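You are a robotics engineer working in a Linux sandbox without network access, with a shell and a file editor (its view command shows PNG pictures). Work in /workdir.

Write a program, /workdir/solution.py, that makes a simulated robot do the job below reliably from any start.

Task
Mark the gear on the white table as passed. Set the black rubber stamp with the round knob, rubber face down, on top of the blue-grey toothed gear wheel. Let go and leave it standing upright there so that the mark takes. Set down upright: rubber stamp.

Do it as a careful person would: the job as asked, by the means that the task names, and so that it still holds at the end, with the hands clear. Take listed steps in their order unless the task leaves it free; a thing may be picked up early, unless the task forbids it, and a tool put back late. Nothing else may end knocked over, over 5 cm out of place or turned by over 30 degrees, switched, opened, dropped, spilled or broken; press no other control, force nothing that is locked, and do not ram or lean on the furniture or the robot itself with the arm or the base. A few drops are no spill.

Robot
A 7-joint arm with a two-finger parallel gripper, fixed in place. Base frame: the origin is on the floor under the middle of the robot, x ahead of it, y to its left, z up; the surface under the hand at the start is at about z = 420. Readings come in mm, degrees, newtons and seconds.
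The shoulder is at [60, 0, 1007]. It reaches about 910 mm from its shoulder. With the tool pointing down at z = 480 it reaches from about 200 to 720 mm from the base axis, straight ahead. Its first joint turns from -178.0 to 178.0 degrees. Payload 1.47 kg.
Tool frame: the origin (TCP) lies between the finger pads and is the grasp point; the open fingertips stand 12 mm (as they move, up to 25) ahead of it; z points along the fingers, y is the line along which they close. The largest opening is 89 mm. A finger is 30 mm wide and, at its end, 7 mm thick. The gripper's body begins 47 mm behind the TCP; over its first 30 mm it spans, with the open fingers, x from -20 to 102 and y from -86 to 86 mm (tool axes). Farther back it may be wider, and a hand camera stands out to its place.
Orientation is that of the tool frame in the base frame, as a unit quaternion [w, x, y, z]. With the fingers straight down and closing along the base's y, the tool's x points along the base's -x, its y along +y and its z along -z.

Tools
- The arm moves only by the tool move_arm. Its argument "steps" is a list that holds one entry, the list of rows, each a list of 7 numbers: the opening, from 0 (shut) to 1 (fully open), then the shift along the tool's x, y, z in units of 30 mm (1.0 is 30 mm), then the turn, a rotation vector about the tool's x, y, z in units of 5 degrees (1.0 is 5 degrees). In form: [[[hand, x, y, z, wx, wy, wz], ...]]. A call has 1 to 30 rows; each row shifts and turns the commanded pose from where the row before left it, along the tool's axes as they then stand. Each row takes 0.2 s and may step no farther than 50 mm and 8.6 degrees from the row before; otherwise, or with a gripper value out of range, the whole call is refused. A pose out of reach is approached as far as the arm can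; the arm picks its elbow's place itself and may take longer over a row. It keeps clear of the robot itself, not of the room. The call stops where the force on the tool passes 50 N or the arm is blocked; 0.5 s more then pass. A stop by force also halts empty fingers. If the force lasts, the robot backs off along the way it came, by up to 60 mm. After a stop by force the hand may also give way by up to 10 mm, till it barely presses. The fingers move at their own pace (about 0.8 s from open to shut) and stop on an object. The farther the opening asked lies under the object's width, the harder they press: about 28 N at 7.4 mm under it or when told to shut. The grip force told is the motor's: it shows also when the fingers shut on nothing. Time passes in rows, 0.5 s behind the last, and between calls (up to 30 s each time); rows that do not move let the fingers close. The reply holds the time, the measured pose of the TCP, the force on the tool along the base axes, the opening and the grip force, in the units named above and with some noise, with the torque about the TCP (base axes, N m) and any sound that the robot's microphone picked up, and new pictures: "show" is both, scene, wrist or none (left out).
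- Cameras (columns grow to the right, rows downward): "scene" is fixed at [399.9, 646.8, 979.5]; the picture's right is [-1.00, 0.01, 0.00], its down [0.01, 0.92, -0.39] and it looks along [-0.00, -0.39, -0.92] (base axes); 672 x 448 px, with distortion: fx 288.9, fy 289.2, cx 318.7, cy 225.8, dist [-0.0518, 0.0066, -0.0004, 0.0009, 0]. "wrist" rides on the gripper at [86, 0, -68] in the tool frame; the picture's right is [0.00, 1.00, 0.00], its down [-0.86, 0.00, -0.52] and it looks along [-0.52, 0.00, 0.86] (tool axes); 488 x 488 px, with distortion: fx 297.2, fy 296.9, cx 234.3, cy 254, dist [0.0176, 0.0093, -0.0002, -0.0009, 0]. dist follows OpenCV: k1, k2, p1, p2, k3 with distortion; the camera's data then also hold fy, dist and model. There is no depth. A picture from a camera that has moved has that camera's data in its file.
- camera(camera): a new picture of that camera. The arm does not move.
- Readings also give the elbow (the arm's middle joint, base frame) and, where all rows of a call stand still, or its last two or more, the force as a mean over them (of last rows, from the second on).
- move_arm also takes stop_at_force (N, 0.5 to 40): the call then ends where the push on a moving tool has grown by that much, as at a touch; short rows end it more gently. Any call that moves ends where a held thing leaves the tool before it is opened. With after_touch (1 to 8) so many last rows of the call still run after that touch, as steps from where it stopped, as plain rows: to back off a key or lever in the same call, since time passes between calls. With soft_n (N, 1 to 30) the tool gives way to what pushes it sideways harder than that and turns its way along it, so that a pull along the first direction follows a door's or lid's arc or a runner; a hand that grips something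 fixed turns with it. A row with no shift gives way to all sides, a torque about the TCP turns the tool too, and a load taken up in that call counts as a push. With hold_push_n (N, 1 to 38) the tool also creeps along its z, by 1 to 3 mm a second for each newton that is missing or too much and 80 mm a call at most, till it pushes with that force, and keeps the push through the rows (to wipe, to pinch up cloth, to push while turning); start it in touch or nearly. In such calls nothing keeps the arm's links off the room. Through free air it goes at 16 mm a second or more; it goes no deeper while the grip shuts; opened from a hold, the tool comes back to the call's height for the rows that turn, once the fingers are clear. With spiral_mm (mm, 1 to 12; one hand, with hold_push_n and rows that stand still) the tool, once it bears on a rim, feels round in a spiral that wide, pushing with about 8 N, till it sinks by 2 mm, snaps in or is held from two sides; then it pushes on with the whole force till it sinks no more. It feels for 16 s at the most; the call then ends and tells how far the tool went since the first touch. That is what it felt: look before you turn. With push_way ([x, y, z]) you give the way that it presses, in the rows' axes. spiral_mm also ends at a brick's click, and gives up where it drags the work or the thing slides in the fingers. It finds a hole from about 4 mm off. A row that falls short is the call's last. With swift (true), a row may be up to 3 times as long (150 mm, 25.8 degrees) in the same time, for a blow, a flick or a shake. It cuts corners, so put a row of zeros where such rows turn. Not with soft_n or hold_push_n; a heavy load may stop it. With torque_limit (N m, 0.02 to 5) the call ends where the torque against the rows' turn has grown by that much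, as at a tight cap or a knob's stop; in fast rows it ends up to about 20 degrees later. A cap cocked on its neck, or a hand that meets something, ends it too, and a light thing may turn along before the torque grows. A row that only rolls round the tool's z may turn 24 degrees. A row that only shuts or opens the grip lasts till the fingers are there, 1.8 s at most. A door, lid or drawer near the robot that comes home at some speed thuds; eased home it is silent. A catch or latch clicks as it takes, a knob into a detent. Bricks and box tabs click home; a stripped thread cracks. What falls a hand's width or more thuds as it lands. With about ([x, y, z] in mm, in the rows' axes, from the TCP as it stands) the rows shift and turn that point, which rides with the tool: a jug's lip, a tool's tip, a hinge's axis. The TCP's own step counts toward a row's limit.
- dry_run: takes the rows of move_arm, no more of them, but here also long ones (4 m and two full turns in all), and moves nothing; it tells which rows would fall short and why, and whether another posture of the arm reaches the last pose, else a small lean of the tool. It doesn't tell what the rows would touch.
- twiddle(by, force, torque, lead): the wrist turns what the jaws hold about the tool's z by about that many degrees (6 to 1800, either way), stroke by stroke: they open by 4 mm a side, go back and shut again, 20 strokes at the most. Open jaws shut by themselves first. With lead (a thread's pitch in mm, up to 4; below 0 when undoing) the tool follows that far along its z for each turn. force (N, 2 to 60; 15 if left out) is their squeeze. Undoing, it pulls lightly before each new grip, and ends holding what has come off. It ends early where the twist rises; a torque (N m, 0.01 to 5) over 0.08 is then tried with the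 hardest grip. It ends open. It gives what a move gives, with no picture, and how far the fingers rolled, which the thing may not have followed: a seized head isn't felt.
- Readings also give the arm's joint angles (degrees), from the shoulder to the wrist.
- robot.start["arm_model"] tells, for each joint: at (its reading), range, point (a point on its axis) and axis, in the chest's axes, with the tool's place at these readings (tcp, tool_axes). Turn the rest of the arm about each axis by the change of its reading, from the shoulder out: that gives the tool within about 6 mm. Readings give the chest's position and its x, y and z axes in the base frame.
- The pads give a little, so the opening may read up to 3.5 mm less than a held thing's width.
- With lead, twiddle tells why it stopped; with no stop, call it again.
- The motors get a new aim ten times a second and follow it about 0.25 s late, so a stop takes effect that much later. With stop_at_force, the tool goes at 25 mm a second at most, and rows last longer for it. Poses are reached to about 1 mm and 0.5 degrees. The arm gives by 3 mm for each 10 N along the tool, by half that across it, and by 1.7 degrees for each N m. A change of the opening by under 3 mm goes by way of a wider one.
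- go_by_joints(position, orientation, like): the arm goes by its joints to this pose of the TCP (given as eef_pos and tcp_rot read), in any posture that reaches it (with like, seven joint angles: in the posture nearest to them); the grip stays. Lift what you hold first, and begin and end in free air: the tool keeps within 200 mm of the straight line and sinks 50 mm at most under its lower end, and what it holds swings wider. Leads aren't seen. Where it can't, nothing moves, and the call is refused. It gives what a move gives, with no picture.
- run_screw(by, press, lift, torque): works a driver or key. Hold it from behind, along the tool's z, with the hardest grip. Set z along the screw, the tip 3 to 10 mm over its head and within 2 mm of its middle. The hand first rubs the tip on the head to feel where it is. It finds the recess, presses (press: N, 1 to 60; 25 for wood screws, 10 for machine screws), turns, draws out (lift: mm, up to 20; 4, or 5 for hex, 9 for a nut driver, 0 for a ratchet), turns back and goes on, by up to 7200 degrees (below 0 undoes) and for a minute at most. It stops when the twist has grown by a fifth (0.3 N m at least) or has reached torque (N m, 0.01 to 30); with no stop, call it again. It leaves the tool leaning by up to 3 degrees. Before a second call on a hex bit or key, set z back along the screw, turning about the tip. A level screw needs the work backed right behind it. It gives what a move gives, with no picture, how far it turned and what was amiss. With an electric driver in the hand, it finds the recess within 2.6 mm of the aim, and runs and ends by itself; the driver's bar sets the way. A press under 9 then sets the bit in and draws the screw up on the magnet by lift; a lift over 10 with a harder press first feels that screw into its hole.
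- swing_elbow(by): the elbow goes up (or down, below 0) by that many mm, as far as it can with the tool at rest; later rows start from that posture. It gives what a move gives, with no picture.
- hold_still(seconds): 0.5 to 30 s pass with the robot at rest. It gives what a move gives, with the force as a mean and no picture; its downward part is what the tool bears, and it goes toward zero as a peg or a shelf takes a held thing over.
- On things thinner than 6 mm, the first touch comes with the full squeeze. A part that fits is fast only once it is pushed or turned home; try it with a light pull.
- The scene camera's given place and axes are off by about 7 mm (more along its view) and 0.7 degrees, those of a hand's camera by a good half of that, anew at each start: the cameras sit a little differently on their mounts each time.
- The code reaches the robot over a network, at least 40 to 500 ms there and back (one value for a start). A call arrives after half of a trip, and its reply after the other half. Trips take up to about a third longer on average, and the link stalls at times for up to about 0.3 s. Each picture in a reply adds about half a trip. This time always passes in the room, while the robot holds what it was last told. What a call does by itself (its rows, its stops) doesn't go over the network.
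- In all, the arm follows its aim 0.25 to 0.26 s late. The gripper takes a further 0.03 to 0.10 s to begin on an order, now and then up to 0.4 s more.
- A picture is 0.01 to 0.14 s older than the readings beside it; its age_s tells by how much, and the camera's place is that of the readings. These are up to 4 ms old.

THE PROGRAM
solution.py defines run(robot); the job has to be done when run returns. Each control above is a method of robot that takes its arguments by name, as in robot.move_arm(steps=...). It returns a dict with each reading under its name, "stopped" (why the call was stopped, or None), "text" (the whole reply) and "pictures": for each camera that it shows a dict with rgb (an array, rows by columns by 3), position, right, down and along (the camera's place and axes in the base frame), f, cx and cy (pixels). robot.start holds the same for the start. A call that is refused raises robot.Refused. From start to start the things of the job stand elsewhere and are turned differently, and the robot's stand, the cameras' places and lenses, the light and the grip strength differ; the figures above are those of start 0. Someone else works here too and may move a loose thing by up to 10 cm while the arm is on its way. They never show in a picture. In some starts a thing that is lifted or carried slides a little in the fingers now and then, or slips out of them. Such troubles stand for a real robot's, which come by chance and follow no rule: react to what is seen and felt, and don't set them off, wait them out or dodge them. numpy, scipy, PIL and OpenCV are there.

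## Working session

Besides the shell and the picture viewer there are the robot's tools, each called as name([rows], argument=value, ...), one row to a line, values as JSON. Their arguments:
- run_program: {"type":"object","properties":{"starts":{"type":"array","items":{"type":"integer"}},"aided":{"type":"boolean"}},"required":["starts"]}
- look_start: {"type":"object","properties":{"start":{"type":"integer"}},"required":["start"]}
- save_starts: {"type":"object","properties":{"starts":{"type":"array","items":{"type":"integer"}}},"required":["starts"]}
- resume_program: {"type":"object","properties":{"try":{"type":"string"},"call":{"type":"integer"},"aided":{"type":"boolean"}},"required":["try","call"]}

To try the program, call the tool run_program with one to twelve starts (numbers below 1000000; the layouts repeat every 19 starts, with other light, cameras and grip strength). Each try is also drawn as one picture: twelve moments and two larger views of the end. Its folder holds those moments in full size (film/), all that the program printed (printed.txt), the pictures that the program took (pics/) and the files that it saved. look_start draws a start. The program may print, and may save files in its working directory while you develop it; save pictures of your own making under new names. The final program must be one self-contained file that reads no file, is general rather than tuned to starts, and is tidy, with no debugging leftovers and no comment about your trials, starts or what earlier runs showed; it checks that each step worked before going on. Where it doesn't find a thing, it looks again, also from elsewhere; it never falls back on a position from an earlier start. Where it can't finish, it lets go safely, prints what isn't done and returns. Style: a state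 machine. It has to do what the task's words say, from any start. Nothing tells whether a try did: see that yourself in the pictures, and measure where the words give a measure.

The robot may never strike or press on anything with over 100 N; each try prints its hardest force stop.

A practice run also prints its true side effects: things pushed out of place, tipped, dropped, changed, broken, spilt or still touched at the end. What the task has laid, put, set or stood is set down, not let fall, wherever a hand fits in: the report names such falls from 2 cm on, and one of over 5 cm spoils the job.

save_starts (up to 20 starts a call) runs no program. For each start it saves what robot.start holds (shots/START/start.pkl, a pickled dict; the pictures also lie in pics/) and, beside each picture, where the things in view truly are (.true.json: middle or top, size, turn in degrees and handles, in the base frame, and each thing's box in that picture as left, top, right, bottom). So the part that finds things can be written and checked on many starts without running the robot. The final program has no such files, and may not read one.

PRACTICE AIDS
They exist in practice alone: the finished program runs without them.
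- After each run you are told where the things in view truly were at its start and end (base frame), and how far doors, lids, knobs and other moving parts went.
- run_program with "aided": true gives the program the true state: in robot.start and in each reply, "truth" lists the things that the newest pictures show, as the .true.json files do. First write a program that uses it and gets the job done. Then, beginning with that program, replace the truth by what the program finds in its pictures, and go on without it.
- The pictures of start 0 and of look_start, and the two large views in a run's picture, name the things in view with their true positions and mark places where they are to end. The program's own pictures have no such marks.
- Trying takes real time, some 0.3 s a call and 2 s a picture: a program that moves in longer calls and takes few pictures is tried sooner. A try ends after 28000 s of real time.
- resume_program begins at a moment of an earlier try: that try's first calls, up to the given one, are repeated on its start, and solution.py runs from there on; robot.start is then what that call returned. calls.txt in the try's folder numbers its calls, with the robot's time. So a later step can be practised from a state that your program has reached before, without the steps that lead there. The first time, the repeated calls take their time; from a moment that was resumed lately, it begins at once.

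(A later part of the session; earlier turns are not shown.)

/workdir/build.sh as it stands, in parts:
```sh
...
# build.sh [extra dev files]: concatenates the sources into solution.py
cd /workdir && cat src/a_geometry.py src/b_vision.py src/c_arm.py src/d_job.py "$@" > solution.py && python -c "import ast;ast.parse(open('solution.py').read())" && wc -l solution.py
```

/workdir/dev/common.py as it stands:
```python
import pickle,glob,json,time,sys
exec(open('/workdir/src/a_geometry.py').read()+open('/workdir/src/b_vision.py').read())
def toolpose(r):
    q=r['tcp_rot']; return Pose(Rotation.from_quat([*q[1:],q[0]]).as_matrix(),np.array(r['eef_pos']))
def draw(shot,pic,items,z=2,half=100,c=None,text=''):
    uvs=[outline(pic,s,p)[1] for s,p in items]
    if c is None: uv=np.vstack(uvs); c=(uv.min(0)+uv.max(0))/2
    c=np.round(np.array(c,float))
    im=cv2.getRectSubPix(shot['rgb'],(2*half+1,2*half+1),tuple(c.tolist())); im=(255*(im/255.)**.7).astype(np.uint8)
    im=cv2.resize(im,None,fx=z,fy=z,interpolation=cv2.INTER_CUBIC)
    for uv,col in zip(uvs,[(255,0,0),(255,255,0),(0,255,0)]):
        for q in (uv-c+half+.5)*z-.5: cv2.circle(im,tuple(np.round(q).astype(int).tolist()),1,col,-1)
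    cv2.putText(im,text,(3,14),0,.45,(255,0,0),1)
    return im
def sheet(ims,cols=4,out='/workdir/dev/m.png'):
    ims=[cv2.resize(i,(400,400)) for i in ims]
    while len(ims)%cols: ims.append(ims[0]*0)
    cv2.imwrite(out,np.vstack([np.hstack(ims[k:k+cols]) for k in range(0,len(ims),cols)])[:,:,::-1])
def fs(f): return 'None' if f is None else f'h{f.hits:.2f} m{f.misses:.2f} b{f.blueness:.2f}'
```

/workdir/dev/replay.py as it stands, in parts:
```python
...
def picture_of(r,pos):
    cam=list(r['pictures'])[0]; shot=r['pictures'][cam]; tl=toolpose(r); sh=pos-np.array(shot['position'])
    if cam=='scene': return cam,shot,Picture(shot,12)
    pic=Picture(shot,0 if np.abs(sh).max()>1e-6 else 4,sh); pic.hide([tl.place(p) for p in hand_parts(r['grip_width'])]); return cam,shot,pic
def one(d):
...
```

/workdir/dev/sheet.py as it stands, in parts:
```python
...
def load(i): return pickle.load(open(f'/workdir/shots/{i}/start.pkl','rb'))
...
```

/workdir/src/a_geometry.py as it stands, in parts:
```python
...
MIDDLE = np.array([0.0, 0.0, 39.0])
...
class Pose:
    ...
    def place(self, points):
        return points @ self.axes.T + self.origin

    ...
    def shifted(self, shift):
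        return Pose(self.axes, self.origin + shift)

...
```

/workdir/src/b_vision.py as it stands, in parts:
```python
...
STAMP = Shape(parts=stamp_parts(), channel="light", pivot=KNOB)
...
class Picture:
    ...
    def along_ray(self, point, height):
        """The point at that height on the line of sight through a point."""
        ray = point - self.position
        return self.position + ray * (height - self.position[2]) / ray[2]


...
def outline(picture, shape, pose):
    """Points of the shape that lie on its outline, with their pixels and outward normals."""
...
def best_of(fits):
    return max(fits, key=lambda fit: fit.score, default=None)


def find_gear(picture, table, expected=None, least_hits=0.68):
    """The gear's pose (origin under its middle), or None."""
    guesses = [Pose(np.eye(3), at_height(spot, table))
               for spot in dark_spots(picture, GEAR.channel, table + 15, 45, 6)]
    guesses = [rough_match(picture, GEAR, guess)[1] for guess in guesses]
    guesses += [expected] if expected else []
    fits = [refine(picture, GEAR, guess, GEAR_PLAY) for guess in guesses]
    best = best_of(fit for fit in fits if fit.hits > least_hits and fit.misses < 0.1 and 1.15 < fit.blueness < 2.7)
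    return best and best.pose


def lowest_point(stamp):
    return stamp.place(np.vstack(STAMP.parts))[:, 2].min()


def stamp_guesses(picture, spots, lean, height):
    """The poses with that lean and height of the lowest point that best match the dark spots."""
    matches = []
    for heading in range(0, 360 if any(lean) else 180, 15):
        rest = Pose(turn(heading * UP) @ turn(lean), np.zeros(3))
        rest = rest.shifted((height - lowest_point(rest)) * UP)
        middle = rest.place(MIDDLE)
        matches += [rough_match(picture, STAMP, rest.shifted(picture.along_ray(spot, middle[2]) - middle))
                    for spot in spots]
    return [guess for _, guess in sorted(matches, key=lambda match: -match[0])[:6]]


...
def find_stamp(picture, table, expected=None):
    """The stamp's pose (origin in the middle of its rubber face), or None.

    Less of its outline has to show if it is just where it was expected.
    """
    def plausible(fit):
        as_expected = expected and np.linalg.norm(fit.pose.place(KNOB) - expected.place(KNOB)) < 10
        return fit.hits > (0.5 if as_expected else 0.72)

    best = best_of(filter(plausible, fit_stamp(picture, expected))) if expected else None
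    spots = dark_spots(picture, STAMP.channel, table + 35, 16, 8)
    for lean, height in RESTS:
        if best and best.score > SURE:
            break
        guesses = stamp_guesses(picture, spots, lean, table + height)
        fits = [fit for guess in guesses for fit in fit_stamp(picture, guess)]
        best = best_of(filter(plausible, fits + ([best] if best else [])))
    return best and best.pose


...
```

```bash
cd /workdir && cat src/d_job.py
```

```text
# ---------------------------------------------------------------- the job

TRAVEL_HEIGHT = 180.0                 # TCP over the table: clear of all things, and good for looking
CLEAR_HEIGHT = 290.0                  # TCP over the table for a wide view, and at the end
HANG_HEIGHT = 115.0                   # TCP over the table at which the stamp hangs free
CARRY_HEIGHT = 45.0                   # the carried stamp's lowest point over the table
EASY_RADIUS = 560.0                   # the middle of the arm's reach with the fingers down
EASY_LEAN = 20.0                      # with this lean the arm reaches all over the table
UPRIGHT = 8.0                         # a stamp that tilts more than this has toppled
CENTRED = 8.0                         # the stamp stands flat if it is this near the hub's middle
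NARROW = 52.0                         # an opening that clears the stamp, and things beside it too
LOOSE_SQUEEZE = 2.2                   # a squeeze at which the knob pivots between the pads
SWING_SHORTFALL = 12.0                # tilt at which the pads' friction stops that swing, per newton
TOUCH = 3.0                           # a push that tells of a touch
MAX_STATES = 250

# Where to look for things: the camera, and the azimuth to which the hand goes first.
VIEWS = [("wrist", None), ("scene", None), ("wrist", 20), ("wrist", 55), ("scene", None),
         ("wrist", 90), ("wrist", -15), ("wrist", -50)]


class State(Enum):
    SURVEY = auto()
    INSPECT_GEAR = auto()
    INSPECT_STAMP = auto()
    DESCEND = auto()
    GRIP = auto()
    LIFT = auto()
    CARRY = auto()
    ALIGN = auto()
    SET_DOWN = auto()
    VERIFY = auto()
    WITHDRAW = auto()
    TIP_UP = auto()
    SET_ASIDE = auto()
    UNWIND = auto()
    RECOVER = auto()
    GIVE_UP = auto()
    END = auto()


class Setback(Exception):
    """A step did not work."""


class OutOfReach(Setback):
    """The arm fell short of a pose."""


def lean_for(distance):
    """The outward lean of the fingers with which the arm reaches that far."""
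    return float(np.clip((distance - 660) / 4, 0, 30))


def finger_depth(axes):
    """How far below the TCP the fingers reach when they hold the knob."""
    return -(np.vstack(hand_parts(KNOB_WIDTH)) @ axes[2]).min()


def stands_on(stamp, gear):
    foot, knob = stamp.origin - gear.origin, stamp.place(KNOB) - gear.origin
    return max(radius(foot), radius(knob)) < CENTRED and abs(foot[2] - HUB_HEIGHT) < 10


class Job:
    """Each state is the method of its name: it returns the next state, or raises Setback."""

    def __init__(self, robot):
        self.arm = Arm(robot)
        self.eyes = Eyes(self.arm)
        self.views = cycle(VIEWS)
        self.table = TABLE_Z
        self.gear = None              # poses where last seen; None while unknown
        self.stamp = None
        self.held = None              # the stamp's pose in the tool frame, while it is gripped
        self.grip_point = KNOB        # where and how the stamp is to be gripped
        self.grip_axes = None
        self.approaches = 0           # since the last grip that took
        self.clear_spot = None        # near where the stamp stood at first

    def step(self, state):
        """Run one state, and tell the next."""
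        try:
            return getattr(self, state.name.lower())()
        except (Setback, self.arm.robot.Refused) as reason:
            print(f"{state.name}: {reason}")
            if state is State.GIVE_UP:
                return State.END
            return State.UNWIND if isinstance(reason, OutOfReach) else State.RECOVER

    # ---- states of the plain way

    def survey(self):
        """Find roughly what is unknown, from one view after another."""
        for camera, angle in islice(self.views, 2 * len(VIEWS)):
            if angle is not None:
                self.travel(Pose(attitude(angle, 25), polar(angle, 540, self.table + CLEAR_HEIGHT)))
            picture = self.eyes.look(camera)
            self.gear = self.gear or find_gear(picture, self.table)
            self.stamp = self.stamp or find_stamp(picture, self.table)
            if self.gear and self.stamp:
                return State.INSPECT_GEAR
        print(f"The {'stamp' if self.gear else 'gear'} is nowhere to be seen.")
        return State.GIVE_UP

    def inspect_gear(self):
        self.hover(self.gear.origin)
        self.gear = find_gear(self.eyes.look(), self.table, self.gear)
        if not self.gear:
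            raise Setback("the gear is not where it was seen")
        self.table = self.gear.origin[2]
        return State.INSPECT_STAMP

    def inspect_stamp(self):
        """See how the stamp rests, and choose a grip: another one after every two that failed."""
        self.hover(self.stamp.place(KNOB))
        self.see_stamp()
        if self.clear_spot is None:
            self.clear_spot = polar(azimuth(self.stamp.origin), np.clip(radius(self.stamp.origin), 430, 680))
        ways = self.ways_to_grip()
        first = self.approaches // 2 % len(ways)
        self.approaches += 1
        for (point, lean, twist), more in product(ways[first:] + ways[:first], (0, 7, 14)):
            self.grip_point = point
            self.grip_axes = attitude(azimuth(self.stamp.place(point)), lean + more) @ turn(-twist * UP)
            if self.has_room(self.grip_pose(0)) and self.arm.can_reach(self.grip_pose(110), self.grip_pose(0)):
                return State.DESCEND
        raise Setback("the stamp is out of reach")

    def descend(self):
        """Bring the open fingers round the grip point, looking again on the way."""
        self.go(self.grip_pose(110))
        if self.toppled:
            self.arm.set_opening(NARROW)
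        for clearance in (55, 0, 0, 0):
            self.go(self.grip_pose(clearance), step=10, stop_at_force=2 * TOUCH)
            self.see_stamp()
            error = np.linalg.norm(self.grip_pose(clearance).origin - self.arm.tool.origin)
            if error > 15:
                raise Setback("the stamp has moved")
            if clearance == 0 and error < 4:
                return State.GRIP
        raise Setback("the fingers do not settle round the stamp")

    def grip(self):
        self.arm.set_opening(SHUT)
        if not self.arm.holding or (self.by_knob and abs(self.arm.width - KNOB_WIDTH) > 4):
            raise Setback("the fingers did not close on the stamp")
        held = self.arm.tool.inverse() @ self.stamp
        self.held = held.shifted([0.0, -held.place(self.grip_point)[1], 0.0])
        self.approaches = 0
        return State.TIP_UP if self.toppled and self.by_knob else State.LIFT

    def lift(self):
        """Raise the stamp just over the other things; go on to the gear if this grip allows it."""
        rise = max(self.table + CARRY_HEIGHT - lowest_point(self.carried), 0.0)
        self.go(self.arm.tool.shifted(rise * UP), step=12)
        if self.gear and not self.toppled and self.can_set_down(self.upright_over(self.gear.origin)):
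            return State.CARRY
        return State.SET_ASIDE

    def carry(self):
        self.go(self.upright_over(self.gear.origin), step=16)
        return State.ALIGN

    def align(self):
        """Centre the rubber face over the hub, as the camera sees it now."""
        for _ in range(6):
            if self.see_offset_from_hub() < 2.5:
                return State.SET_DOWN
            self.go(self.upright_over(self.gear.origin), step=16)
        raise Setback("the stamp does not settle over the hub")

    def set_down(self):
        self.touch_down()
        if self.see_offset_from_hub() > CENTRED - 2:
            raise Setback("the stamp is off the hub's middle")
        self.let_go()
        self.stamp = Pose(self.stamp.axes, at_height(self.stamp.origin, self.table + HUB_HEIGHT))
        return State.VERIFY

    def verify(self):
        """With the hand clear, see that the stamp stays upright on the hub."""
        spot = self.gear.origin
        for back in (0, 70):
            self.hover(polar(azimuth(spot), radius(spot) - back))
            self.arm.stay(rows=5)
            picture = self.eyes.look()
            gear, stamp = find_gear(picture, self.table, self.gear), find_stamp(picture, self.table, self.stamp)
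            if gear and stamp and stands_on(stamp, gear):
                return State.WITHDRAW
        self.gear, self.stamp = gear, stamp
        raise Setback("the stamp is not seen upright on the hub")

    def withdraw(self):
        self.arm.move(Pose(self.arm.tool.axes, at_height(self.arm.tool.origin, self.table + CLEAR_HEIGHT)))
        print("Done: the stamp stands upright on the gear.")
        return State.END

    # ---- states for when something has gone wrong

    def tip_up(self):
        """Let a toppled stamp swing down in a loose grip, and reckon how it then lies in the hand.

        Friction stops the swing short. The hand leans by that much to the foot's side,
        so that the stamp is upright once the hand is back at an easy lean.
        """
        shortfall = SWING_SHORTFALL * self.loosen_grip()
        knob = self.held.place(KNOB)
        foot = self.held.origin - knob
        pitch = np.degrees(np.arctan2(foot[0], foot[2]))
        lean = EASY_LEAN + np.copysign(shortfall, pitch)
        raised = Pose(self.arm.tool.axes, at_height(self.arm.tool.origin, self.table + HANG_HEIGHT))
        angle = azimuth(raised.origin)
        leaning = Pose(attitude(angle, lean), polar(angle, EASY_RADIUS + 2 * lean, raised.origin[2]))
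        for goal in (raised, leaning):
            if not self.arm.move(goal, step=8):       # so light a grip may be taken for a loss
                self.arm.move(goal, step=8)
        self.arm.set_opening(SHUT)
        self.check_grip()
        tilt = pitch + lean
        self.held = self.held.turned([0.0, np.clip(tilt, -shortfall, shortfall) - tilt, 0.0], knob)
        return State.SET_ASIDE

    def set_aside(self):
        """Put the stamp on the clear spot, or as near to it as this grip reaches, to grip it anew."""
        here, over = self.carried.place(MIDDLE), self.upright_over if self.by_knob else self.lying_over
        goals = (over(here + share * (self.clear_spot - here)) for share in (1.0, 0.7, 0.4, 0.0))
        self.go(next(filter(self.can_set_down, goals), self.arm.tool), step=16)
        self.touch_down()
        self.let_go()
        return State.INSPECT_GEAR if self.gear else State.SURVEY

    def unwind(self):
        """Get the arm out of a cramped posture: up, away from the body, and then by its joints."""
        tool, height = self.arm.tool, self.table + TRAVEL_HEIGHT
        angle = azimuth(tool.origin)
        self.arm.move(Pose(tool.axes, at_height(tool.origin, height)), step=20)
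        self.arm.move(Pose(tool.axes, polar(angle, EASY_RADIUS, height)), step=20)
        if self.arm.tool.origin[2] < height - 15:
            raise Setback("the hand does not come up")
        self.arm.straighten(Pose(attitude(angle), polar(angle, EASY_RADIUS, height)))
        return State.RECOVER

    def recover(self):
        """Go on from what the hand holds and what is still known."""
        self.arm.stay(rows=2)
        if self.held and self.arm.holding:
            return State.LIFT
        self.let_go()
        return State.INSPECT_STAMP if self.gear and self.stamp else State.SURVEY

    def give_up(self):
        print("Not done: the stamp could not be seen to stand upright on the gear.")
        if self.held and self.arm.holding:
            self.feel_down()
        self.let_go()
        return State.END

    # ---- motions

    def go(self, goal, **options):
        arrived = self.arm.move(goal, **options)
        self.check_grip()
        if self.arm.readings["stopped"]:
            raise Setback(self.arm.readings["stopped"])
        if not arrived:
            raise OutOfReach("the arm does not reach that far")

    def rise(self):
        tool = self.arm.tool
        if tool.origin[2] < self.table + TRAVEL_HEIGHT - 15:
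            self.go(Pose(tool.axes, at_height(tool.origin, self.table + TRAVEL_HEIGHT)), step=20)

    def travel(self, goal):
        self.rise()
        self.go(goal)

    def hover(self, point):
        angle, distance = azimuth(point), np.clip(radius(point), 350, 780)
        self.travel(Pose(attitude(angle, lean_for(distance)), polar(angle, distance, self.table + TRAVEL_HEIGHT)))

    def feel_down(self):
        """Lower the hand as far as the first touch, at most until the fingers reach the table's height."""
        tool = self.arm.tool
        lowest = at_height(tool.origin, self.table + finger_depth(tool.axes) - 2)
        self.arm.move(Pose(tool.axes, lowest), step=2, stop_at_force=TOUCH)

    def touch_down(self):
        """Lower the held stamp until it bears on something and sinks no farther."""
        for _ in range(4):
            height = self.arm.tool.origin[2]
            self.feel_down()
            self.check_grip()
            if not self.arm.readings["stopped"]:
                break
            if height - self.arm.tool.origin[2] < 3:
                return
        raise Setback("the stamp does not touch down")

    def loosen_grip(self):
        """Ease the squeeze while the stamp still rests on something; tells the squeeze that is left."""
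        opening = self.arm.width - 1.15
        for _ in range(10):
            self.arm.set_opening(SHUT)
            self.arm.set_opening(opening)
            self.arm.stay(rows=3)
            squeeze = self.arm.readings["gripper_force"]
            if abs(squeeze - LOOSE_SQUEEZE) < 0.55 and not self.arm.readings["stopped"]:
                return squeeze
            opening += 0.15 * min(squeeze - LOOSE_SQUEEZE, 2.0)
        raise Setback("the grip does not loosen as it should")

    def let_go(self):
        """Open just enough to clear the stamp, rise, and then open fully."""
        if self.held:
            self.stamp, self.held = self.carried, None
        self.arm.set_opening(max(self.arm.opening, NARROW))
        if self.arm.width < NARROW - 6:
            raise Setback("the fingers do not open")
        self.rise()
        self.arm.set_opening(OPEN)

    # ---- senses

    def check_grip(self):
        if self.held and not self.arm.holding:
            raise Setback("the stamp has slipped out of the fingers")

    def see_stamp(self):
        before = self.stamp
        self.stamp = find_stamp(self.eyes.look(), self.table, before)
        if not self.stamp:
            raise Setback("the stamp is not where it was seen")
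        if self.stamp.axes[:, 0] @ before.axes[:, 0] < 0:     # the two ends look alike
            self.grip_point = HALF_TURN.place(self.grip_point)

    def see_offset_from_hub(self):
        """How far the held stamp's rubber face is beside the middle of the gear, which it partly hides."""
        picture = self.eyes.look()
        self.check_grip()
        self.gear = find_gear(picture, self.table, self.gear, least_hits=0.45)
        if not self.gear:
            self.gear = find_gear(self.eyes.look("scene"), self.table)
            raise Setback("the gear is not under the stamp")
        return radius(self.carried.origin - self.gear.origin)

    # ---- poses

    @property
    def toppled(self):
        return self.stamp.tilt > UPRIGHT

    @property
    def by_knob(self):
        return np.allclose(self.grip_point, KNOB)

    @property
    def carried(self):
        return self.arm.tool @ self.held

    def ways_to_grip(self):
        """Grip point, lean and twist of the hand, the best way first.

        A toppled stamp is gripped across its knob, or else by an end of its block.
        """
        knob = self.stamp.place(KNOB)
        if not self.toppled:
            lean = lean_for(max(radius(knob), radius(self.gear.origin) + 35))
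            return [(KNOB, lean, twist) for twist in (0, 35, -35)]
        heading = azimuth(self.stamp.origin - knob)
        ways = []
        for point, offset in [(KNOB, 0), (BLOCK_END, 90), (HALF_TURN.place(BLOCK_END), 90)]:
            place = self.stamp.place(point)
            ways.append((point, lean_for(radius(place)), wrap(2 * (heading + offset - azimuth(place))) / 2))
        return ways

    def has_room(self, tool):
        """Whether the narrowly open fingers keep off the table and the gear."""
        x, y, z = (tool.place(np.vstack(hand_parts(NARROW))) - self.gear.origin).T
        return z.min() > -2 and not np.any((np.hypot(x, y) < GEAR_RADIUS) & (z < HUB_HEIGHT - 4))

    def grip_pose(self, clearance):
        """The tool at the grip point, raised by clearance; the fingers keep off what a toppled stamp lies on."""
        rise = finger_depth(self.grip_axes) + 4 - KNOB_WIDTH / 2 if self.toppled else 2.0
        return Pose(self.grip_axes, self.stamp.place(self.grip_point) + (rise + clearance) * UP)

    def upright_over(self, spot):
        """The tool pose that holds the stamp upright over a spot, with the camera outward."""
        up = self.held.axes[:, 2]
        ahead = np.cross([0.0, -1.0, 0.0], up)
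        ahead /= np.linalg.norm(ahead)
        axes = turn(azimuth(spot) * UP) @ np.array([ahead, np.cross(up, ahead), up])
        return Pose(axes, at_height(spot, self.table + CARRY_HEIGHT) - axes @ self.held.origin)

    def lying_over(self, spot):
        """The tool pose that holds the stamp over a spot, as it lies in the hand and at the same height."""
        here = self.carried.place(MIDDLE)
        return self.arm.tool.turned((azimuth(spot) - azimuth(here)) * UP, here).shifted(at_height(spot - here, 0.0))

    def can_set_down(self, above):
        return self.arm.can_reach(above, above.shifted(-CARRY_HEIGHT * UP))


def run(robot):
    job, state = Job(robot), State.SURVEY
    for _ in range(MAX_STATES):
        state = job.step(state)
        if state is State.END:
            return
    job.step(State.GIVE_UP)
```

```bash
cd /workdir && cp src/b_vision.py dev/b_vision_v4.py && cp src/d_job.py dev/d_job_v5.py && python - <<'EOF'
import re
p='src/b_vision.py'; s=open(p).read()
s=s.replace('''def find_gear(picture, table, expected=None, least_hits=0.68):
    """The gear's pose (origin under its middle), or None."""
''','''def find_gear(picture, table, expected=None):
    """The gear's pose (origin under its middle), or None.

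    Where it is expected, the stamp may hide a part of its outline.
    """
    least_hits = 0.45 if expected else 0.68
''')
s=s.replace('''def stamp_guesses(picture''','''def above_table(picture, stamp, table):
    """The pose, drawn toward the camera if it reaches clearly into the table."""
    middle, sunk = stamp.place(MIDDLE), max(table - 3 - lowest_point(stamp), 0.0)
    return stamp.shifted(picture.along_ray(middle, middle[2] + sunk) - middle)


def stamp_guesses(picture''')
s=s.replace('''        best = best_of(filter(plausible, fits + ([best] if best else [])))
    return best and best.pose
''','''        best = best_of(filter(plausible, fits + ([best] if best else [])))
    return best and above_table(picture, best.pose, table)
''')
open(p,'w').write(s)
p='src/d_job.py'; s=open(p).read()
s=s.replace("find_gear(picture, self.table, self.gear, least_hits=0.45)","find_gear(picture, self.table, self.gear)")
open(p,'w').write(s)
EOF
grep -n least_hits src/*.py dev/t_*.py; cat dev/mkset.py dev/t_fresh.py dev/wrap.py dev/scn_lay.py; ls runs | tail -30
```

```text
src/b_vision.py:281:    least_hits = 0.45 if expected else 0.68
src/b_vision.py:287:    best = best_of(fit for fit in fits if fit.hits > least_hits and fit.misses < 0.1 and 1.15 < fit.blueness < 2.7)
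"""Collects pictures with the true stamp centre: toppled ones, and a sample of upright ones."""
import sys; runs=sys.argv[1]; sys.argv+=['x','x']
src=open('/workdir/dev/replay.py').read()
exec(src[:src.index('def one(d)')])
out=[]; rng=np.random.default_rng(0)
for d in sorted(sum([glob.glob(f'/workdir/runs/{a}_*') for a in runs.split(',')],[])):
    seen=[]
    for k,r in enumerate(pickle.load(open(d+'/log.pkl','rb'))):
        for name,res,pos,args in r.get('fits',[]):
            if name!='find_stamp' or r['state'] in('descend',): continue
            t={t['name']:t for t in r.get('truth',[])}.get('rubber stamp')
            cam,shot,pic=picture_of(r,pos)
            c=np.array(t['centre']) if t else None
            if t:
                uv=pic.project(c+np.array([[0,0,0],[30,0,0],[-30,0,0],[0,30,0],[0,-30,0.]]))
                vis=np.isfinite(pic.sample('light',uv[None])[0]); 
            if not t or c[2]<400 or not vis.any(): kind='absent'
            elif not vis.all(): continue
            else: kind='toppled' if t['tilt']>8 else 'upright'
            key=np.concatenate([pos,c if t else [0,0,0]])
            if any(np.abs(key-s).max()<15 for s in seen): continue
            seen.append(key)
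            if kind=='upright' and rng.random()>.25: continue
            out.append(dict(id=f'{d[14:]}:{k}',kind=kind,cam=cam,r={x:r[x] for x in('pictures','tcp_rot','eef_pos','grip_width')},pos=pos,centre=c,tilt=t and t['tilt']))
pickle.dump(out,open('/workdir/dev/set.pkl','wb'))
from collections import Counter; print(Counter((o['kind'],o['cam']) for o in out))
import sys; kinds=sys.argv[1].split(','); sys.argv+=['x','x']
src=open('/workdir/dev/replay.py').read()
exec(src[:src.index('def one(d)')])
def one(o):
    cam,shot,pic=picture_of(o['r'],o['pos']); t=time.time(); p=find_stamp(pic,420.); t=time.time()-t
    e=None if p is None or o['centre'] is None else np.linalg.norm(p.place(39*UP)-o['centre'])
    ok=(p is None) if o['kind']=='absent' else (e is not None and e<(12 if cam=='wrist' else 35) and abs(p.tilt-o['tilt'])<15)
    im=None
    if not ok:
        c=pic.project(p.origin if o['kind']=='absent' else o['centre'].astype(float))
        im=draw(shot,pic,[(STAMP,p)] if p else [],c=c,half=int(np.clip(100*pic.scale(p.origin if o['kind']=='absent' else o['centre']),40,130)),z=3,text=o['id']+(' '+fs(judge(pic,STAMP,p)) if p else ''))
    return o['id'],o['kind'],cam,ok,p is not None,e,t,im
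if __name__=='__main__':
    S=[o for o in pickle.load(open('/workdir/dev/set.pkl','rb')) if o['kind'] in kinds]
    with Pool(4) as P: res=P.map(one,S,1)
    for k in sorted({r[1:3] for r in res}):
        v=[r for r in res if r[1:3]==k]; print(k,len(v),'ok',sum(r[3] for r in v),'wrong',sum(not r[3] and r[4] for r in v),'t %.1f'%np.mean([r[6] for r in v]))
    print([r[0] for r in res if not r[3]])
    ims=[r[7] for r in res if not r[3]]
    if ims: sheet(ims[:16])


# ================= development wrapper =================
import pickle, time
_run = run
_LOG = []
_STATE = ['']
_FITS = []


class _Robot:
    def __init__(s, r):
        s.r = r; s.start = r.start; s.Refused = r.Refused
        _LOG.append(dict(r.start, state='start'))

    def dry_run(s, **k):
        d = s.r.dry_run(**k)
        if d.get('would fall short'): _p('   dry: short')
        return d

    def go_by_joints(s, **k):
        r = s.r.go_by_joints(**k)
        _LOG.append(dict(r, state=_STATE[0])); _p('   joints', r['clock'], np.round(r['eef_pos']), np.round(r['joint angles']), r['stopped'])
        return r

    def move_arm(s, **k):
        r = s.r.move_arm(**k)
        _LOG.append(dict(r, state=_STATE[0]))
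        T = {t['name']: t for t in r.get('truth', [])}; t = T.get('rubber stamp'); g = T.get('drive gear')
        _p('  ', r['clock'], len(k['steps'][0]), k.get('show', '')[:1], np.round(r['eef_pos']).astype(int), 'w', r['grip_width'], r['gripper_force'], 'F', r['contact_force'],
           'q', np.round(r['joint angles']).astype(int), t and ('S', t['centre'], t['yaw'], t['tilt']) or '', g and ('G', g['centre']) or '', (r['stopped'] or '')[:60], 'SHORT' if 'out of reach' in r['text'] else '',
           [l for l in r['text'].split('\n') if 'sound' in l or 'heard' in l] or '')
        return r


def _p(*a):
    print(*a, file=_TRACE, flush=True)


def _spy(name, shape, dz):
    f = globals()[name]
    def g(picture, *a, **k):
        a = a + tuple(k.values())
        t = time.time(); pose = f(picture, *a); t = time.time() - t
        if pose is None: _p('      ', name, None, '%.1fs' % t)
        else:
            j = judge(picture, shape, pose)
            _p('      ', name, pose.place(np.array([0, 0, dz])).round(1), 'yaw %.0f tilt %.1f h%.2f m%.2f b%.2f %.1fs' % (azimuth(pose.axes[:, 0]), pose.tilt, j.hits, j.misses, j.blueness, t),
               'SLID' if name.startswith('follow') and pose is not a[0] else '')
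        _LOG[-1].setdefault('fits', []).append((name, None if pose is None else (pose.axes, pose.origin), picture.position, [(x.axes, x.origin) if isinstance(x, Pose) else x for x in a]))
        return pose
    globals()[name] = g


def _state(name):
    f = getattr(Job, name)
    def g(self):
        _STATE[0] = name; _p(name.upper())
        try: return f(self)
        except Exception as e: _p('!!', repr(e)); raise
    setattr(Job, name, g)


def run(robot):
    global _TRACE
    _TRACE = open('trace.txt', 'w'); np.set_printoptions(suppress=True)
    _spy('find_gear', GEAR, 13); _spy('find_stamp', STAMP, 39)
    for s in State:
        if s is not State.END: _state(s.name.lower())
    try:
        globals().get('_dev_run', _run)(_Robot(robot))
    finally:
        pickle.dump(_LOG, open('log.pkl', 'wb'))


def _dev_run(robot):
    """Lays the stamp down at a random place and heading instead of the first carry."""
    rng = np.random.default_rng(int(abs(robot.start['pictures']['scene']['position'][0]) * 1000))
    def once(self):
        Job.carry = carry
        arm = self.arm
        pads = [t['centre'] for r in _LOG for t in r.get('truth', []) if t['name'] == 'ink pad']
        home = self.carried.origin
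        things = [self.gear.origin] + [np.array(p) for p in pads[-1:]]
        cands = [polar(a, r) for a in np.linspace(azimuth(home), azimuth(self.gear.origin), 9) for r in (560, 590, 620)]
        if rng.random() < .35:
            way = azimuth(home - self.gear.origin) + rng.uniform(-40, 40)
            goal = self.upright_over(self.gear.origin + polar(way, rng.uniform(48, 72)))
            _p('DEV LAY drop at the rim')
            self.go(goal, step=30); arm.set_opening(OPEN)
            raise Setback('dev drop')
        work = max(cands, key=lambda c: min(min(radius(c - t) for t in things), 200) - 0.01 * radius(c - home))
        a, r = azimuth(work), radius(work)
        side = 1
        self.go(Pose(attitude(a, 0), polar(a, r, 530)), step=30)
        lean = 42 * side + 0
        if not arm.can_reach(Pose(attitude(a, lean), polar(a, r, 530)), Pose(attitude(a, lean), polar(a, r, 465))): side = 1; lean = 42
        self.go(Pose(attitude(a, lean), polar(a, r, 530)))
        arm.move(Pose(attitude(a, lean), polar(a, r - side * 10, 462)), step=5)
        arm.move(Pose(attitude(a, 0), polar(a, r - side * 15, 449)), step=5)
        self.go(Pose(attitude(a, 0), polar(a, r - side * 15, 500)), step=10)
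        for _ in range(60):
            kind = rng.random() * .5
            centre = self.gear.origin if kind < .35 or (kind < .5 and not pads) else np.array(pads[-1]) if kind < .5 else home
            spot = centre + polar(azimuth(home - centre) + rng.uniform(-80, 80), rng.uniform(45, 100))
            if centre is home: spot = home + rng.uniform(0, .7) * (self.gear.origin - home)
            if not 430 < radius(spot) < 760: continue
            twist = rng.uniform(-175, 175)
            goal = Pose(attitude(azimuth(spot), lean_for(radius(spot)) * 1.2) @ turn(twist * UP), at_height(spot, 510))
            if arm.can_reach(goal, goal.shifted(-55 * UP)): break
        _p('DEV LAY at', round(kind, 2), (spot - centre).round(), 'side', side, 'twist', round(twist))
        self.go(goal, step=30)
        arm.move(goal.shifted(-58 * UP), step=4, stop_at_force=3)
        self.stamp = Pose(self.stamp.axes, at_height(spot, self.table)); self.held = None
        arm.set_opening(52)
        raise Setback('dev lay')
    carry = Job.carry
    Job.carry = once
    _run(robot)
026_start98
027_start95
028_start1007
028_start1010
028_start1011
028_start1012
028_start1014
028_start1015
028_start1017
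028_start1018
028_start1020
028_start1021
028_start1023
028_start1024
029_start1011
030_start1024
031_start71
032_start1024
033_start1026
033_start1027
033_start1028
033_start1029
033_start1031
033_start1032
033_start1035
033_start1038
033_start1040
033_start1041
033_start1042
033_start1044
```

```bash
cd /workdir && export OMP_NUM_THREADS=1 && nproc && python dev/mkset.py 023,025,028,033 && timeout 560 python dev/t_fresh.py toppled,absent
```

```text
1
Counter({('toppled', 'wrist'): 70, ('upright', 'wrist'): 31, ('absent', 'wrist'): 28, ('upright', 'scene'): 5, ('toppled', 'scene'): 5, ('absent', 'scene'): 1})
('absent', 'scene') 1 ok 1 wrong 0 t 12.1
('absent', 'wrist') 28 ok 28 wrong 0 t 12.6
('toppled', 'scene') 5 ok 3 wrong 1 t 7.0
('toppled', 'wrist') 70 ok 64 wrong 1 t 5.8
['028_start1011:30', '028_start1011:33', '033_start1027:29', '033_start1028:27', '033_start1028:34', '033_start1028:92', '033_start1028:213', '033_start1035:35']
```

```bash
cd /workdir && grep -n "def sheet" -A8 dev/replay.py
```

```text
(no output)
```

```bash
cd /workdir && grep -n "def sheet" -A8 dev/*.py | head -20; ls -lt dev/*.png | head -3
```

```text
dev/common.py:15:def sheet(ims,cols=4,out='/workdir/dev/m.png'):
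dev/common.py-16-    ims=[cv2.resize(i,(400,400)) for i in ims]
dev/common.py-17-    while len(ims)%cols: ims.append(ims[0]*0)
dev/common.py-18-    cv2.imwrite(out,np.vstack([np.hstack(ims[k:k+cols]) for k in range(0,len(ims),cols)])[:,:,::-1])
dev/common.py-19-def fs(f): return 'None' if f is None else f'h{f.hits:.2f} m{f.misses:.2f} b{f.blueness:.2f}'
-rw-r--r-- 1 agent agent 1110057 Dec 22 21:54 dev/m.png
-rw-r--r-- 1 agent agent  795270 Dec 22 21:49 dev/near2.png
-rw-r--r-- 1 agent agent  761969 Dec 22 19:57 dev/near.png
```

View /workdir/dev/m.png

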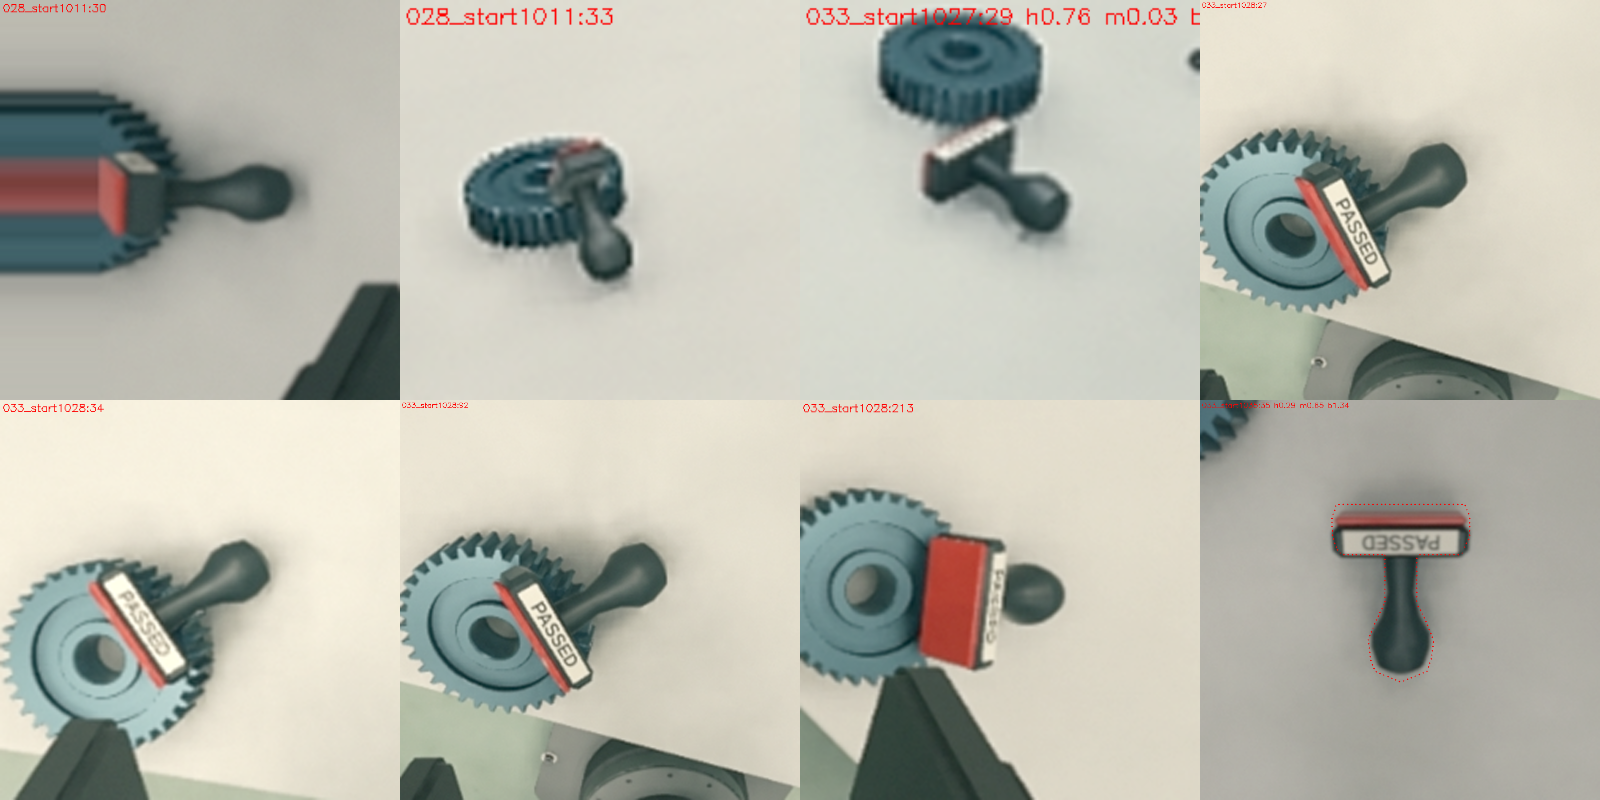

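```bash
cd /workdir && export OMP_NUM_THREADS=1 && cat dev/replay.py | head -40; grep -n "find_stamp\|^[A-Z!]" runs/033_start1035/trace.txt | sed -n 1,60p | cut -c1-150
```

```text
"""Replays the logged finder calls with the present vision code. usage: replay.py 'runglobs' finder [threshold]"""
exec(open('/workdir/dev/common.py').read())
from multiprocessing import Pool
np.set_printoptions(suppress=True,linewidth=200)
def picture_of(r,pos):
    cam=list(r['pictures'])[0]; shot=r['pictures'][cam]; tl=toolpose(r); sh=pos-np.array(shot['position'])
    if cam=='scene': return cam,shot,Picture(shot,12)
    pic=Picture(shot,0 if np.abs(sh).max()>1e-6 else 4,sh); pic.hide([tl.place(p) for p in hand_parts(r['grip_width'])]); return cam,shot,pic
def one(d):
    out=[]
    for k,r in enumerate(pickle.load(open(d+'/log.pkl','rb'))):
        for name,res,pos,args in r.get('fits',[]):
            if name!=FINDER: continue
            cam,shot,pic=picture_of(r,pos); args=[Pose(*a) if isinstance(a,tuple) else a for a in args]
            S,dz,nm=(GEAR,13,'drive gear') if 'gear' in name else (STAMP,39,'rubber stamp')
            t={t['name']:t for t in r.get('truth',[])}.get(nm)
            t0=time.time(); p=globals()[name](pic,*args); t0=time.time()-t0
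            if p is None:
                if t and r['state']!='survey': out.append((d[14:],k,r['state'],cam,None,None,0,1,t['tilt'],t0,cv2.resize(shot['rgb'],(400,400))))
                continue
            j=judge(pic,S,p); e=p.place(np.array([0,0,dz]))-t['centre'] if t else np.zeros(3)*np.nan; et=p.tilt-t['tilt'] if t else np.nan
            bad=j.score<THR or (r['state']!='survey' and (np.linalg.norm(e)>6 or abs(et)>5)) or np.linalg.norm(e)>45
            im=draw(shot,pic,[(S,p)],half=int(np.clip(75*pic.scale(p.origin),40,130)),z=3,text=f'{d[14:]} {r["state"]} {fs(j)} e{np.linalg.norm(e):.0f}') if bad else None
            out.append((d[14:],k,r['state'],cam,e,et,j.hits,j.misses,t['tilt'] if t else 0,t0,im))
    return out
FINDER=sys.argv[2]; THR=float(sys.argv[3]) if len(sys.argv)>3 else .72
if __name__=='__main__':
    ds=sorted(sum([glob.glob(f'/workdir/runs/{a}_*') for a in sys.argv[1].split(',')],[]))
    with Pool(4) as P: res=sum(P.map(one,ds),[])
    st={}; ims=[]
    for d,k,s,cam,e,et,h,m,tilt,t,im in res:
        if im is not None: ims.append(im); print(d,k,s,cam,None if e is None else e.round(1),None if et is None else round(et,1),'h%.2f m%.2f'%(h,m),'tilt',tilt)
        if e is not None and np.isfinite(et): st.setdefault((s,cam,'lying' if tilt>35 else 'up'),[]).append([np.hypot(*e[:2]),e[2],abs(et),h,m,t])
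    for k,v in sorted(st.items()): print(k,len(v),'xy,z,tilt,h,m,t:',*[np.percentile(c,[0,50,100]).round(2) for c in np.array(v).T])
    if ims: sheet(ims[:16])
1:SURVEY
4:       find_stamp None 6.9s
7:       find_stamp [482.4 332.2 457.1] yaw -57 tilt 0.1 h1.00 m0.00 b1.25 0.3s 
8:INSPECT_GEAR
12:INSPECT_STAMP
15:       find_stamp [474.5 335.4 457.8] yaw -57 tilt 0.2 h0.98 m0.00 b1.34 0.0s 
16:DESCEND
20:       find_stamp [474.8 335.5 458.6] yaw -57 tilt 0.0 h0.99 m0.00 b1.36 0.0s 
23:       find_stamp [474.8 335.8 458.8] yaw -57 tilt 0.1 h1.00 m0.00 b1.49 0.1s 
24:GRIP
26:LIFT
28:DEV LAY drop at the rim
31:RECOVER
36:INSPECT_STAMP
39:       find_stamp [361.5 392.6 434.5] yaw -50 tilt 88.7 h0.84 m0.15 b1.05 6.0s 
40:DESCEND
45:       find_stamp None 6.2s
46:!! Setback('the stamp is not where it was seen')
47:RECOVER
52:SURVEY
55:       find_stamp [447.3 369.9 433.3] yaw 131 tilt 87.4 h0.92 m0.01 b1.33 1.3s 
56:INSPECT_GEAR
60:INSPECT_STAMP
63:       find_stamp [442.4 365.3 422.1] yaw 130 tilt 85.4 h0.79 m0.01 b1.30 10.5s 
64:!! Setback('the stamp is out of reach')
65:RECOVER
69:INSPECT_STAMP
72:       find_stamp [443.3 366.1 423.3] yaw -50 tilt 86.0 h0.83 m0.00 b1.31 0.1s 
73:!! Setback('the stamp is out of reach')
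74:RECOVER
78:INSPECT_STAMP
81:       find_stamp [443.  365.9 423.4] yaw -50 tilt 86.2 h0.84 m0.00 b1.29 0.1s 
82:!! Setback('the stamp is out of reach')
83:RECOVER
87:INSPECT_STAMP
90:       find_stamp [442.7 365.6 422.6] yaw -50 tilt 85.6 h0.83 m0.00 b1.29 0.1s 
91:!! Setback('the stamp is out of reach')
92:RECOVER
96:INSPECT_STAMP
99:       find_stamp [443.  365.9 423.4] yaw -50 tilt 85.9 h0.81 m0.00 b1.32 0.1s 
100:!! Setback('the stamp is out of reach')
101:RECOVER
105:INSPECT_STAMP
108:       find_stamp [442.9 365.6 423. ] yaw -50 tilt 85.8 h0.81 m0.00 b1.26 0.1s 
109:!! Setback('the stamp is out of reach')
110:RECOVER
114:INSPECT_STAMP
117:       find_stamp [443.1 365.6 422.5] yaw -50 tilt 85.8 h0.86 m0.00 b1.30 0.1s 
118:!! Setback('the stamp is out of reach')
119:RECOVER
123:INSPECT_STAMP
126:       find_stamp [443.  365.5 422.9] yaw -50 tilt 85.7 h0.83 m0.01 b1.29 0.1s 
127:!! Setback('the stamp is out of reach')
128:RECOVER
132:INSPECT_STAMP
135:       find_stamp [443.  365.7 423.1] yaw -50 tilt 85.7 h0.83 m0.00 b1.30 0.1s 
136:!! Setback('the stamp is out of reach')
137:RECOVER
141:INSPECT_STAMP
144:       find_stamp [443.4 365.8 423.5] yaw -50 tilt 85.9 h0.85 m0.01 b1.31 0.1s 
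```

```bash
cd /workdir && export OMP_NUM_THREADS=1 && sed -n 36,64p runs/033_start1035/trace.txt | cut -c1-220; cat > /tmp/t1.py <<'EOF'
import sys; sys.argv+=['x','x','1']
src=open('/workdir/dev/replay.py').read()
exec(src[:src.index('def one(d)')])
L=pickle.load(open('/workdir/runs/033_start1035/log.pkl','rb'))
ims=[]
for k in (24,28,35,40):
  for kk in range(k-3,k+3):
    r=L[kk]
    for name,res,pos,args in r.get('fits',[]):
        if name!='find_stamp': continue
        cam,shot,pic=picture_of(r,pos)
        t={t['name']:t for t in r.get('truth',[])}.get('rubber stamp')
        print(kk,r['state'],cam,t and (t['centre'],t['yaw'],t['tilt']), None if res is None else Pose(*res).place(MIDDLE).round(1), 'pos',pos.round(1), (pos-shot['position']).round(1), shot.get('age_s'))
        if res is not None: ims.append(draw(shot,pic,[(STAMP,Pose(*res))],half=100,z=3,text=str(kk)))
        else: ims.append(cv2.resize(shot['rgb'],(400,400)))
sheet(ims)
EOF
python /tmp/t1.py
```

```text
INSPECT_STAMP
   38.7 3 n [432 467 599] w 88.4 0.0 F [-0.6, 0.8, 0.0] q [54 61 -2 89  4 30  2] ('S', [362.0, 393.0, 436.0], 130.0, 89) ('G', [463.0, 519.0, 433.0])   
   39.5 1 w [432 468 599] w 88.4 0.0 F [0.5, 0.9, 0.5] q [54 61 -2 89  4 30  2] ('S', [362.0, 393.0, 436.0], 130.0, 89) ('G', [463.0, 519.0, 433.0])   
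       find_stamp [361.5 392.6 434.5] yaw -50 tilt 88.7 h0.84 m0.15 b1.05 6.0s 
DESCEND
   46.1 4 n [346 378 560] w 88.4 0.0 F [0.7, 0.1, 0.4] q [ 55  55  -1 117   8   8   7] ('S', [362.0, 393.0, 436.0], 130.0, 89) ('G', [463.0, 519.0, 433.0])   
   47.8 3 n [346 378 560] w 51.5 0.1 F [-0.8, 1.4, -0.1] q [ 55  55  -1 117   8   8   7] ('S', [362.0, 393.0, 436.0], 130.0, 89) ('G', [463.0, 519.0, 433.0])   
   50.7 6 n [344 381 499] w 51.5 0.0 F [-0.5, 0.0, 0.0] q [ 55  66  -1 108   8   6   8] ('S', [447.0, 370.0, 436.0], 130.0, 89) ('G', [463.0, 519.0, 433.0])   
   51.5 1 w [344 381 500] w 51.5 0.1 F [0.4, -0.3, -0.4] q [ 55  66  -1 108   8   6   8] ('S', [447.0, 370.0, 436.0], 130.0, 89) ('G', [463.0, 519.0, 433.0])   
       find_stamp None 6.2s
!! Setback('the stamp is not where it was seen')
RECOVER
   58.0 2 n [344 381 500] w 51.5 0.1 F [-0.3, 0.5, 0.4] q [ 55  66  -1 108   8   6   8] ('S', [447.0, 370.0, 436.0], 130.0, 89) ('G', [463.0, 519.0, 433.0])   
   59.3 3 n [344 381 500] w 51.5 0.0 F [0.0, 0.2, 0.6] q [ 55  66  -1 108   8   6   8] ('S', [447.0, 370.0, 436.0], 130.0, 89) ('G', [463.0, 519.0, 433.0])   
   60.9 5 n [344 378 598] w 51.5 0.2 F [-0.3, -0.2, -0.1] q [ 56  48  -2 120   7  12   8] ('S', [447.0, 370.0, 436.0], 130.0, 89) ('G', [463.0, 519.0, 433.0])   
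   62.5 3 n [344 379 598] w 88.3 0.1 F [0.4, -0.4, -0.4] q [ 56  48  -2 120   7  12   8] ('S', [447.0, 370.0, 436.0], 130.0, 89) ('G', [463.0, 519.0, 433.0])   
SURVEY
   65.1 9 n [507 185 709] w 88.3 0.0 F [0.6, -0.3, -0.4] q [ 25  31  -1 143   3 -18   1] ('S', [447.0, 370.0, 436.0], 130.0, 89) ('G', [463.0, 519.0, 433.0])   
   65.9 1 w [507 186 709] w 88.3 0.0 F [0.5, 0.1, 0.1] q [ 25  31  -1 143   3 -18   1] ('S', [447.0, 370.0, 436.0], 130.0, 89) ('G', [463.0, 519.0, 433.0])   
       find_stamp [447.3 369.9 433.3] yaw 131 tilt 87.4 h0.92 m0.01 b1.33 1.3s 
INSPECT_GEAR
   70.2 12 n [465 519 599] w 88.3 0.0 F [0.1, -0.1, 0.3] q [53 67 -1 79  1 25  4] ('S', [447.0, 370.0, 436.0], 130.0, 89) ('G', [463.0, 519.0, 433.0])   
   71.0 1 w [464 520 599] w 88.3 0.1 F [0.4, 0.9, -0.7] q [53 67 -1 79  1 25  4] ('S', [447.0, 370.0, 436.0], 130.0, 89) ('G', [463.0, 519.0, 433.0])   
       find_gear [462.1 517.9 432. ] yaw -0 tilt 0.0 h1.00 m0.00 b1.64 0.1s 
INSPECT_STAMP
   72.9 5 n [434 355 601] w 88.3 0.1 F [-0.6, 0.1, -1.4] q [ 46  51  -2 111   5  18   0] ('S', [447.0, 370.0, 436.0], 130.0, 89) ('G', [463.0, 519.0, 433.0])   
   73.8 1 w [434 355 601] w 88.3 0.1 F [-0.2, 0.2, 0.3] q [ 46  51  -2 111   5  18   0] ('S', [447.0, 370.0, 436.0], 130.0, 89) ('G', [463.0, 519.0, 433.0])   
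       find_stamp [442.4 365.3 422.1] yaw 130 tilt 85.4 h0.79 m0.01 b1.30 10.5s 
!! Setback('the stamp is out of reach')
21 inspect_stamp wrist ([362.0, 393.0, 436.0], 130.0, 89) [361.5 392.6 434.5] pos [490.  534.9 673.5] [-1.6  4.1  5.5] 0.042
25 descend wrist ([447.0, 370.0, 436.0], 130.0, 89) None pos [410.6 440.1 572.9] [-1.   4.3  5.4] 0.021
25 descend wrist ([447.0, 370.0, 436.0], 130.0, 89) None pos [410.6 440.1 572.9] [-1.   4.3  5.4] 0.021
35 inspect_stamp wrist ([447.0, 370.0, 436.0], 130.0, 89) [442.4 365.3 422.1] pos [499.  414.5 674.9] [-1.2  4.4  5.4] 0.022
40 inspect_stamp wrist ([447.0, 370.0, 436.0], 130.0, 89) [443.3 366.1 423.3] pos [493.  410.3 673.2] [-1.2  4.3  5.4] 0.034
```

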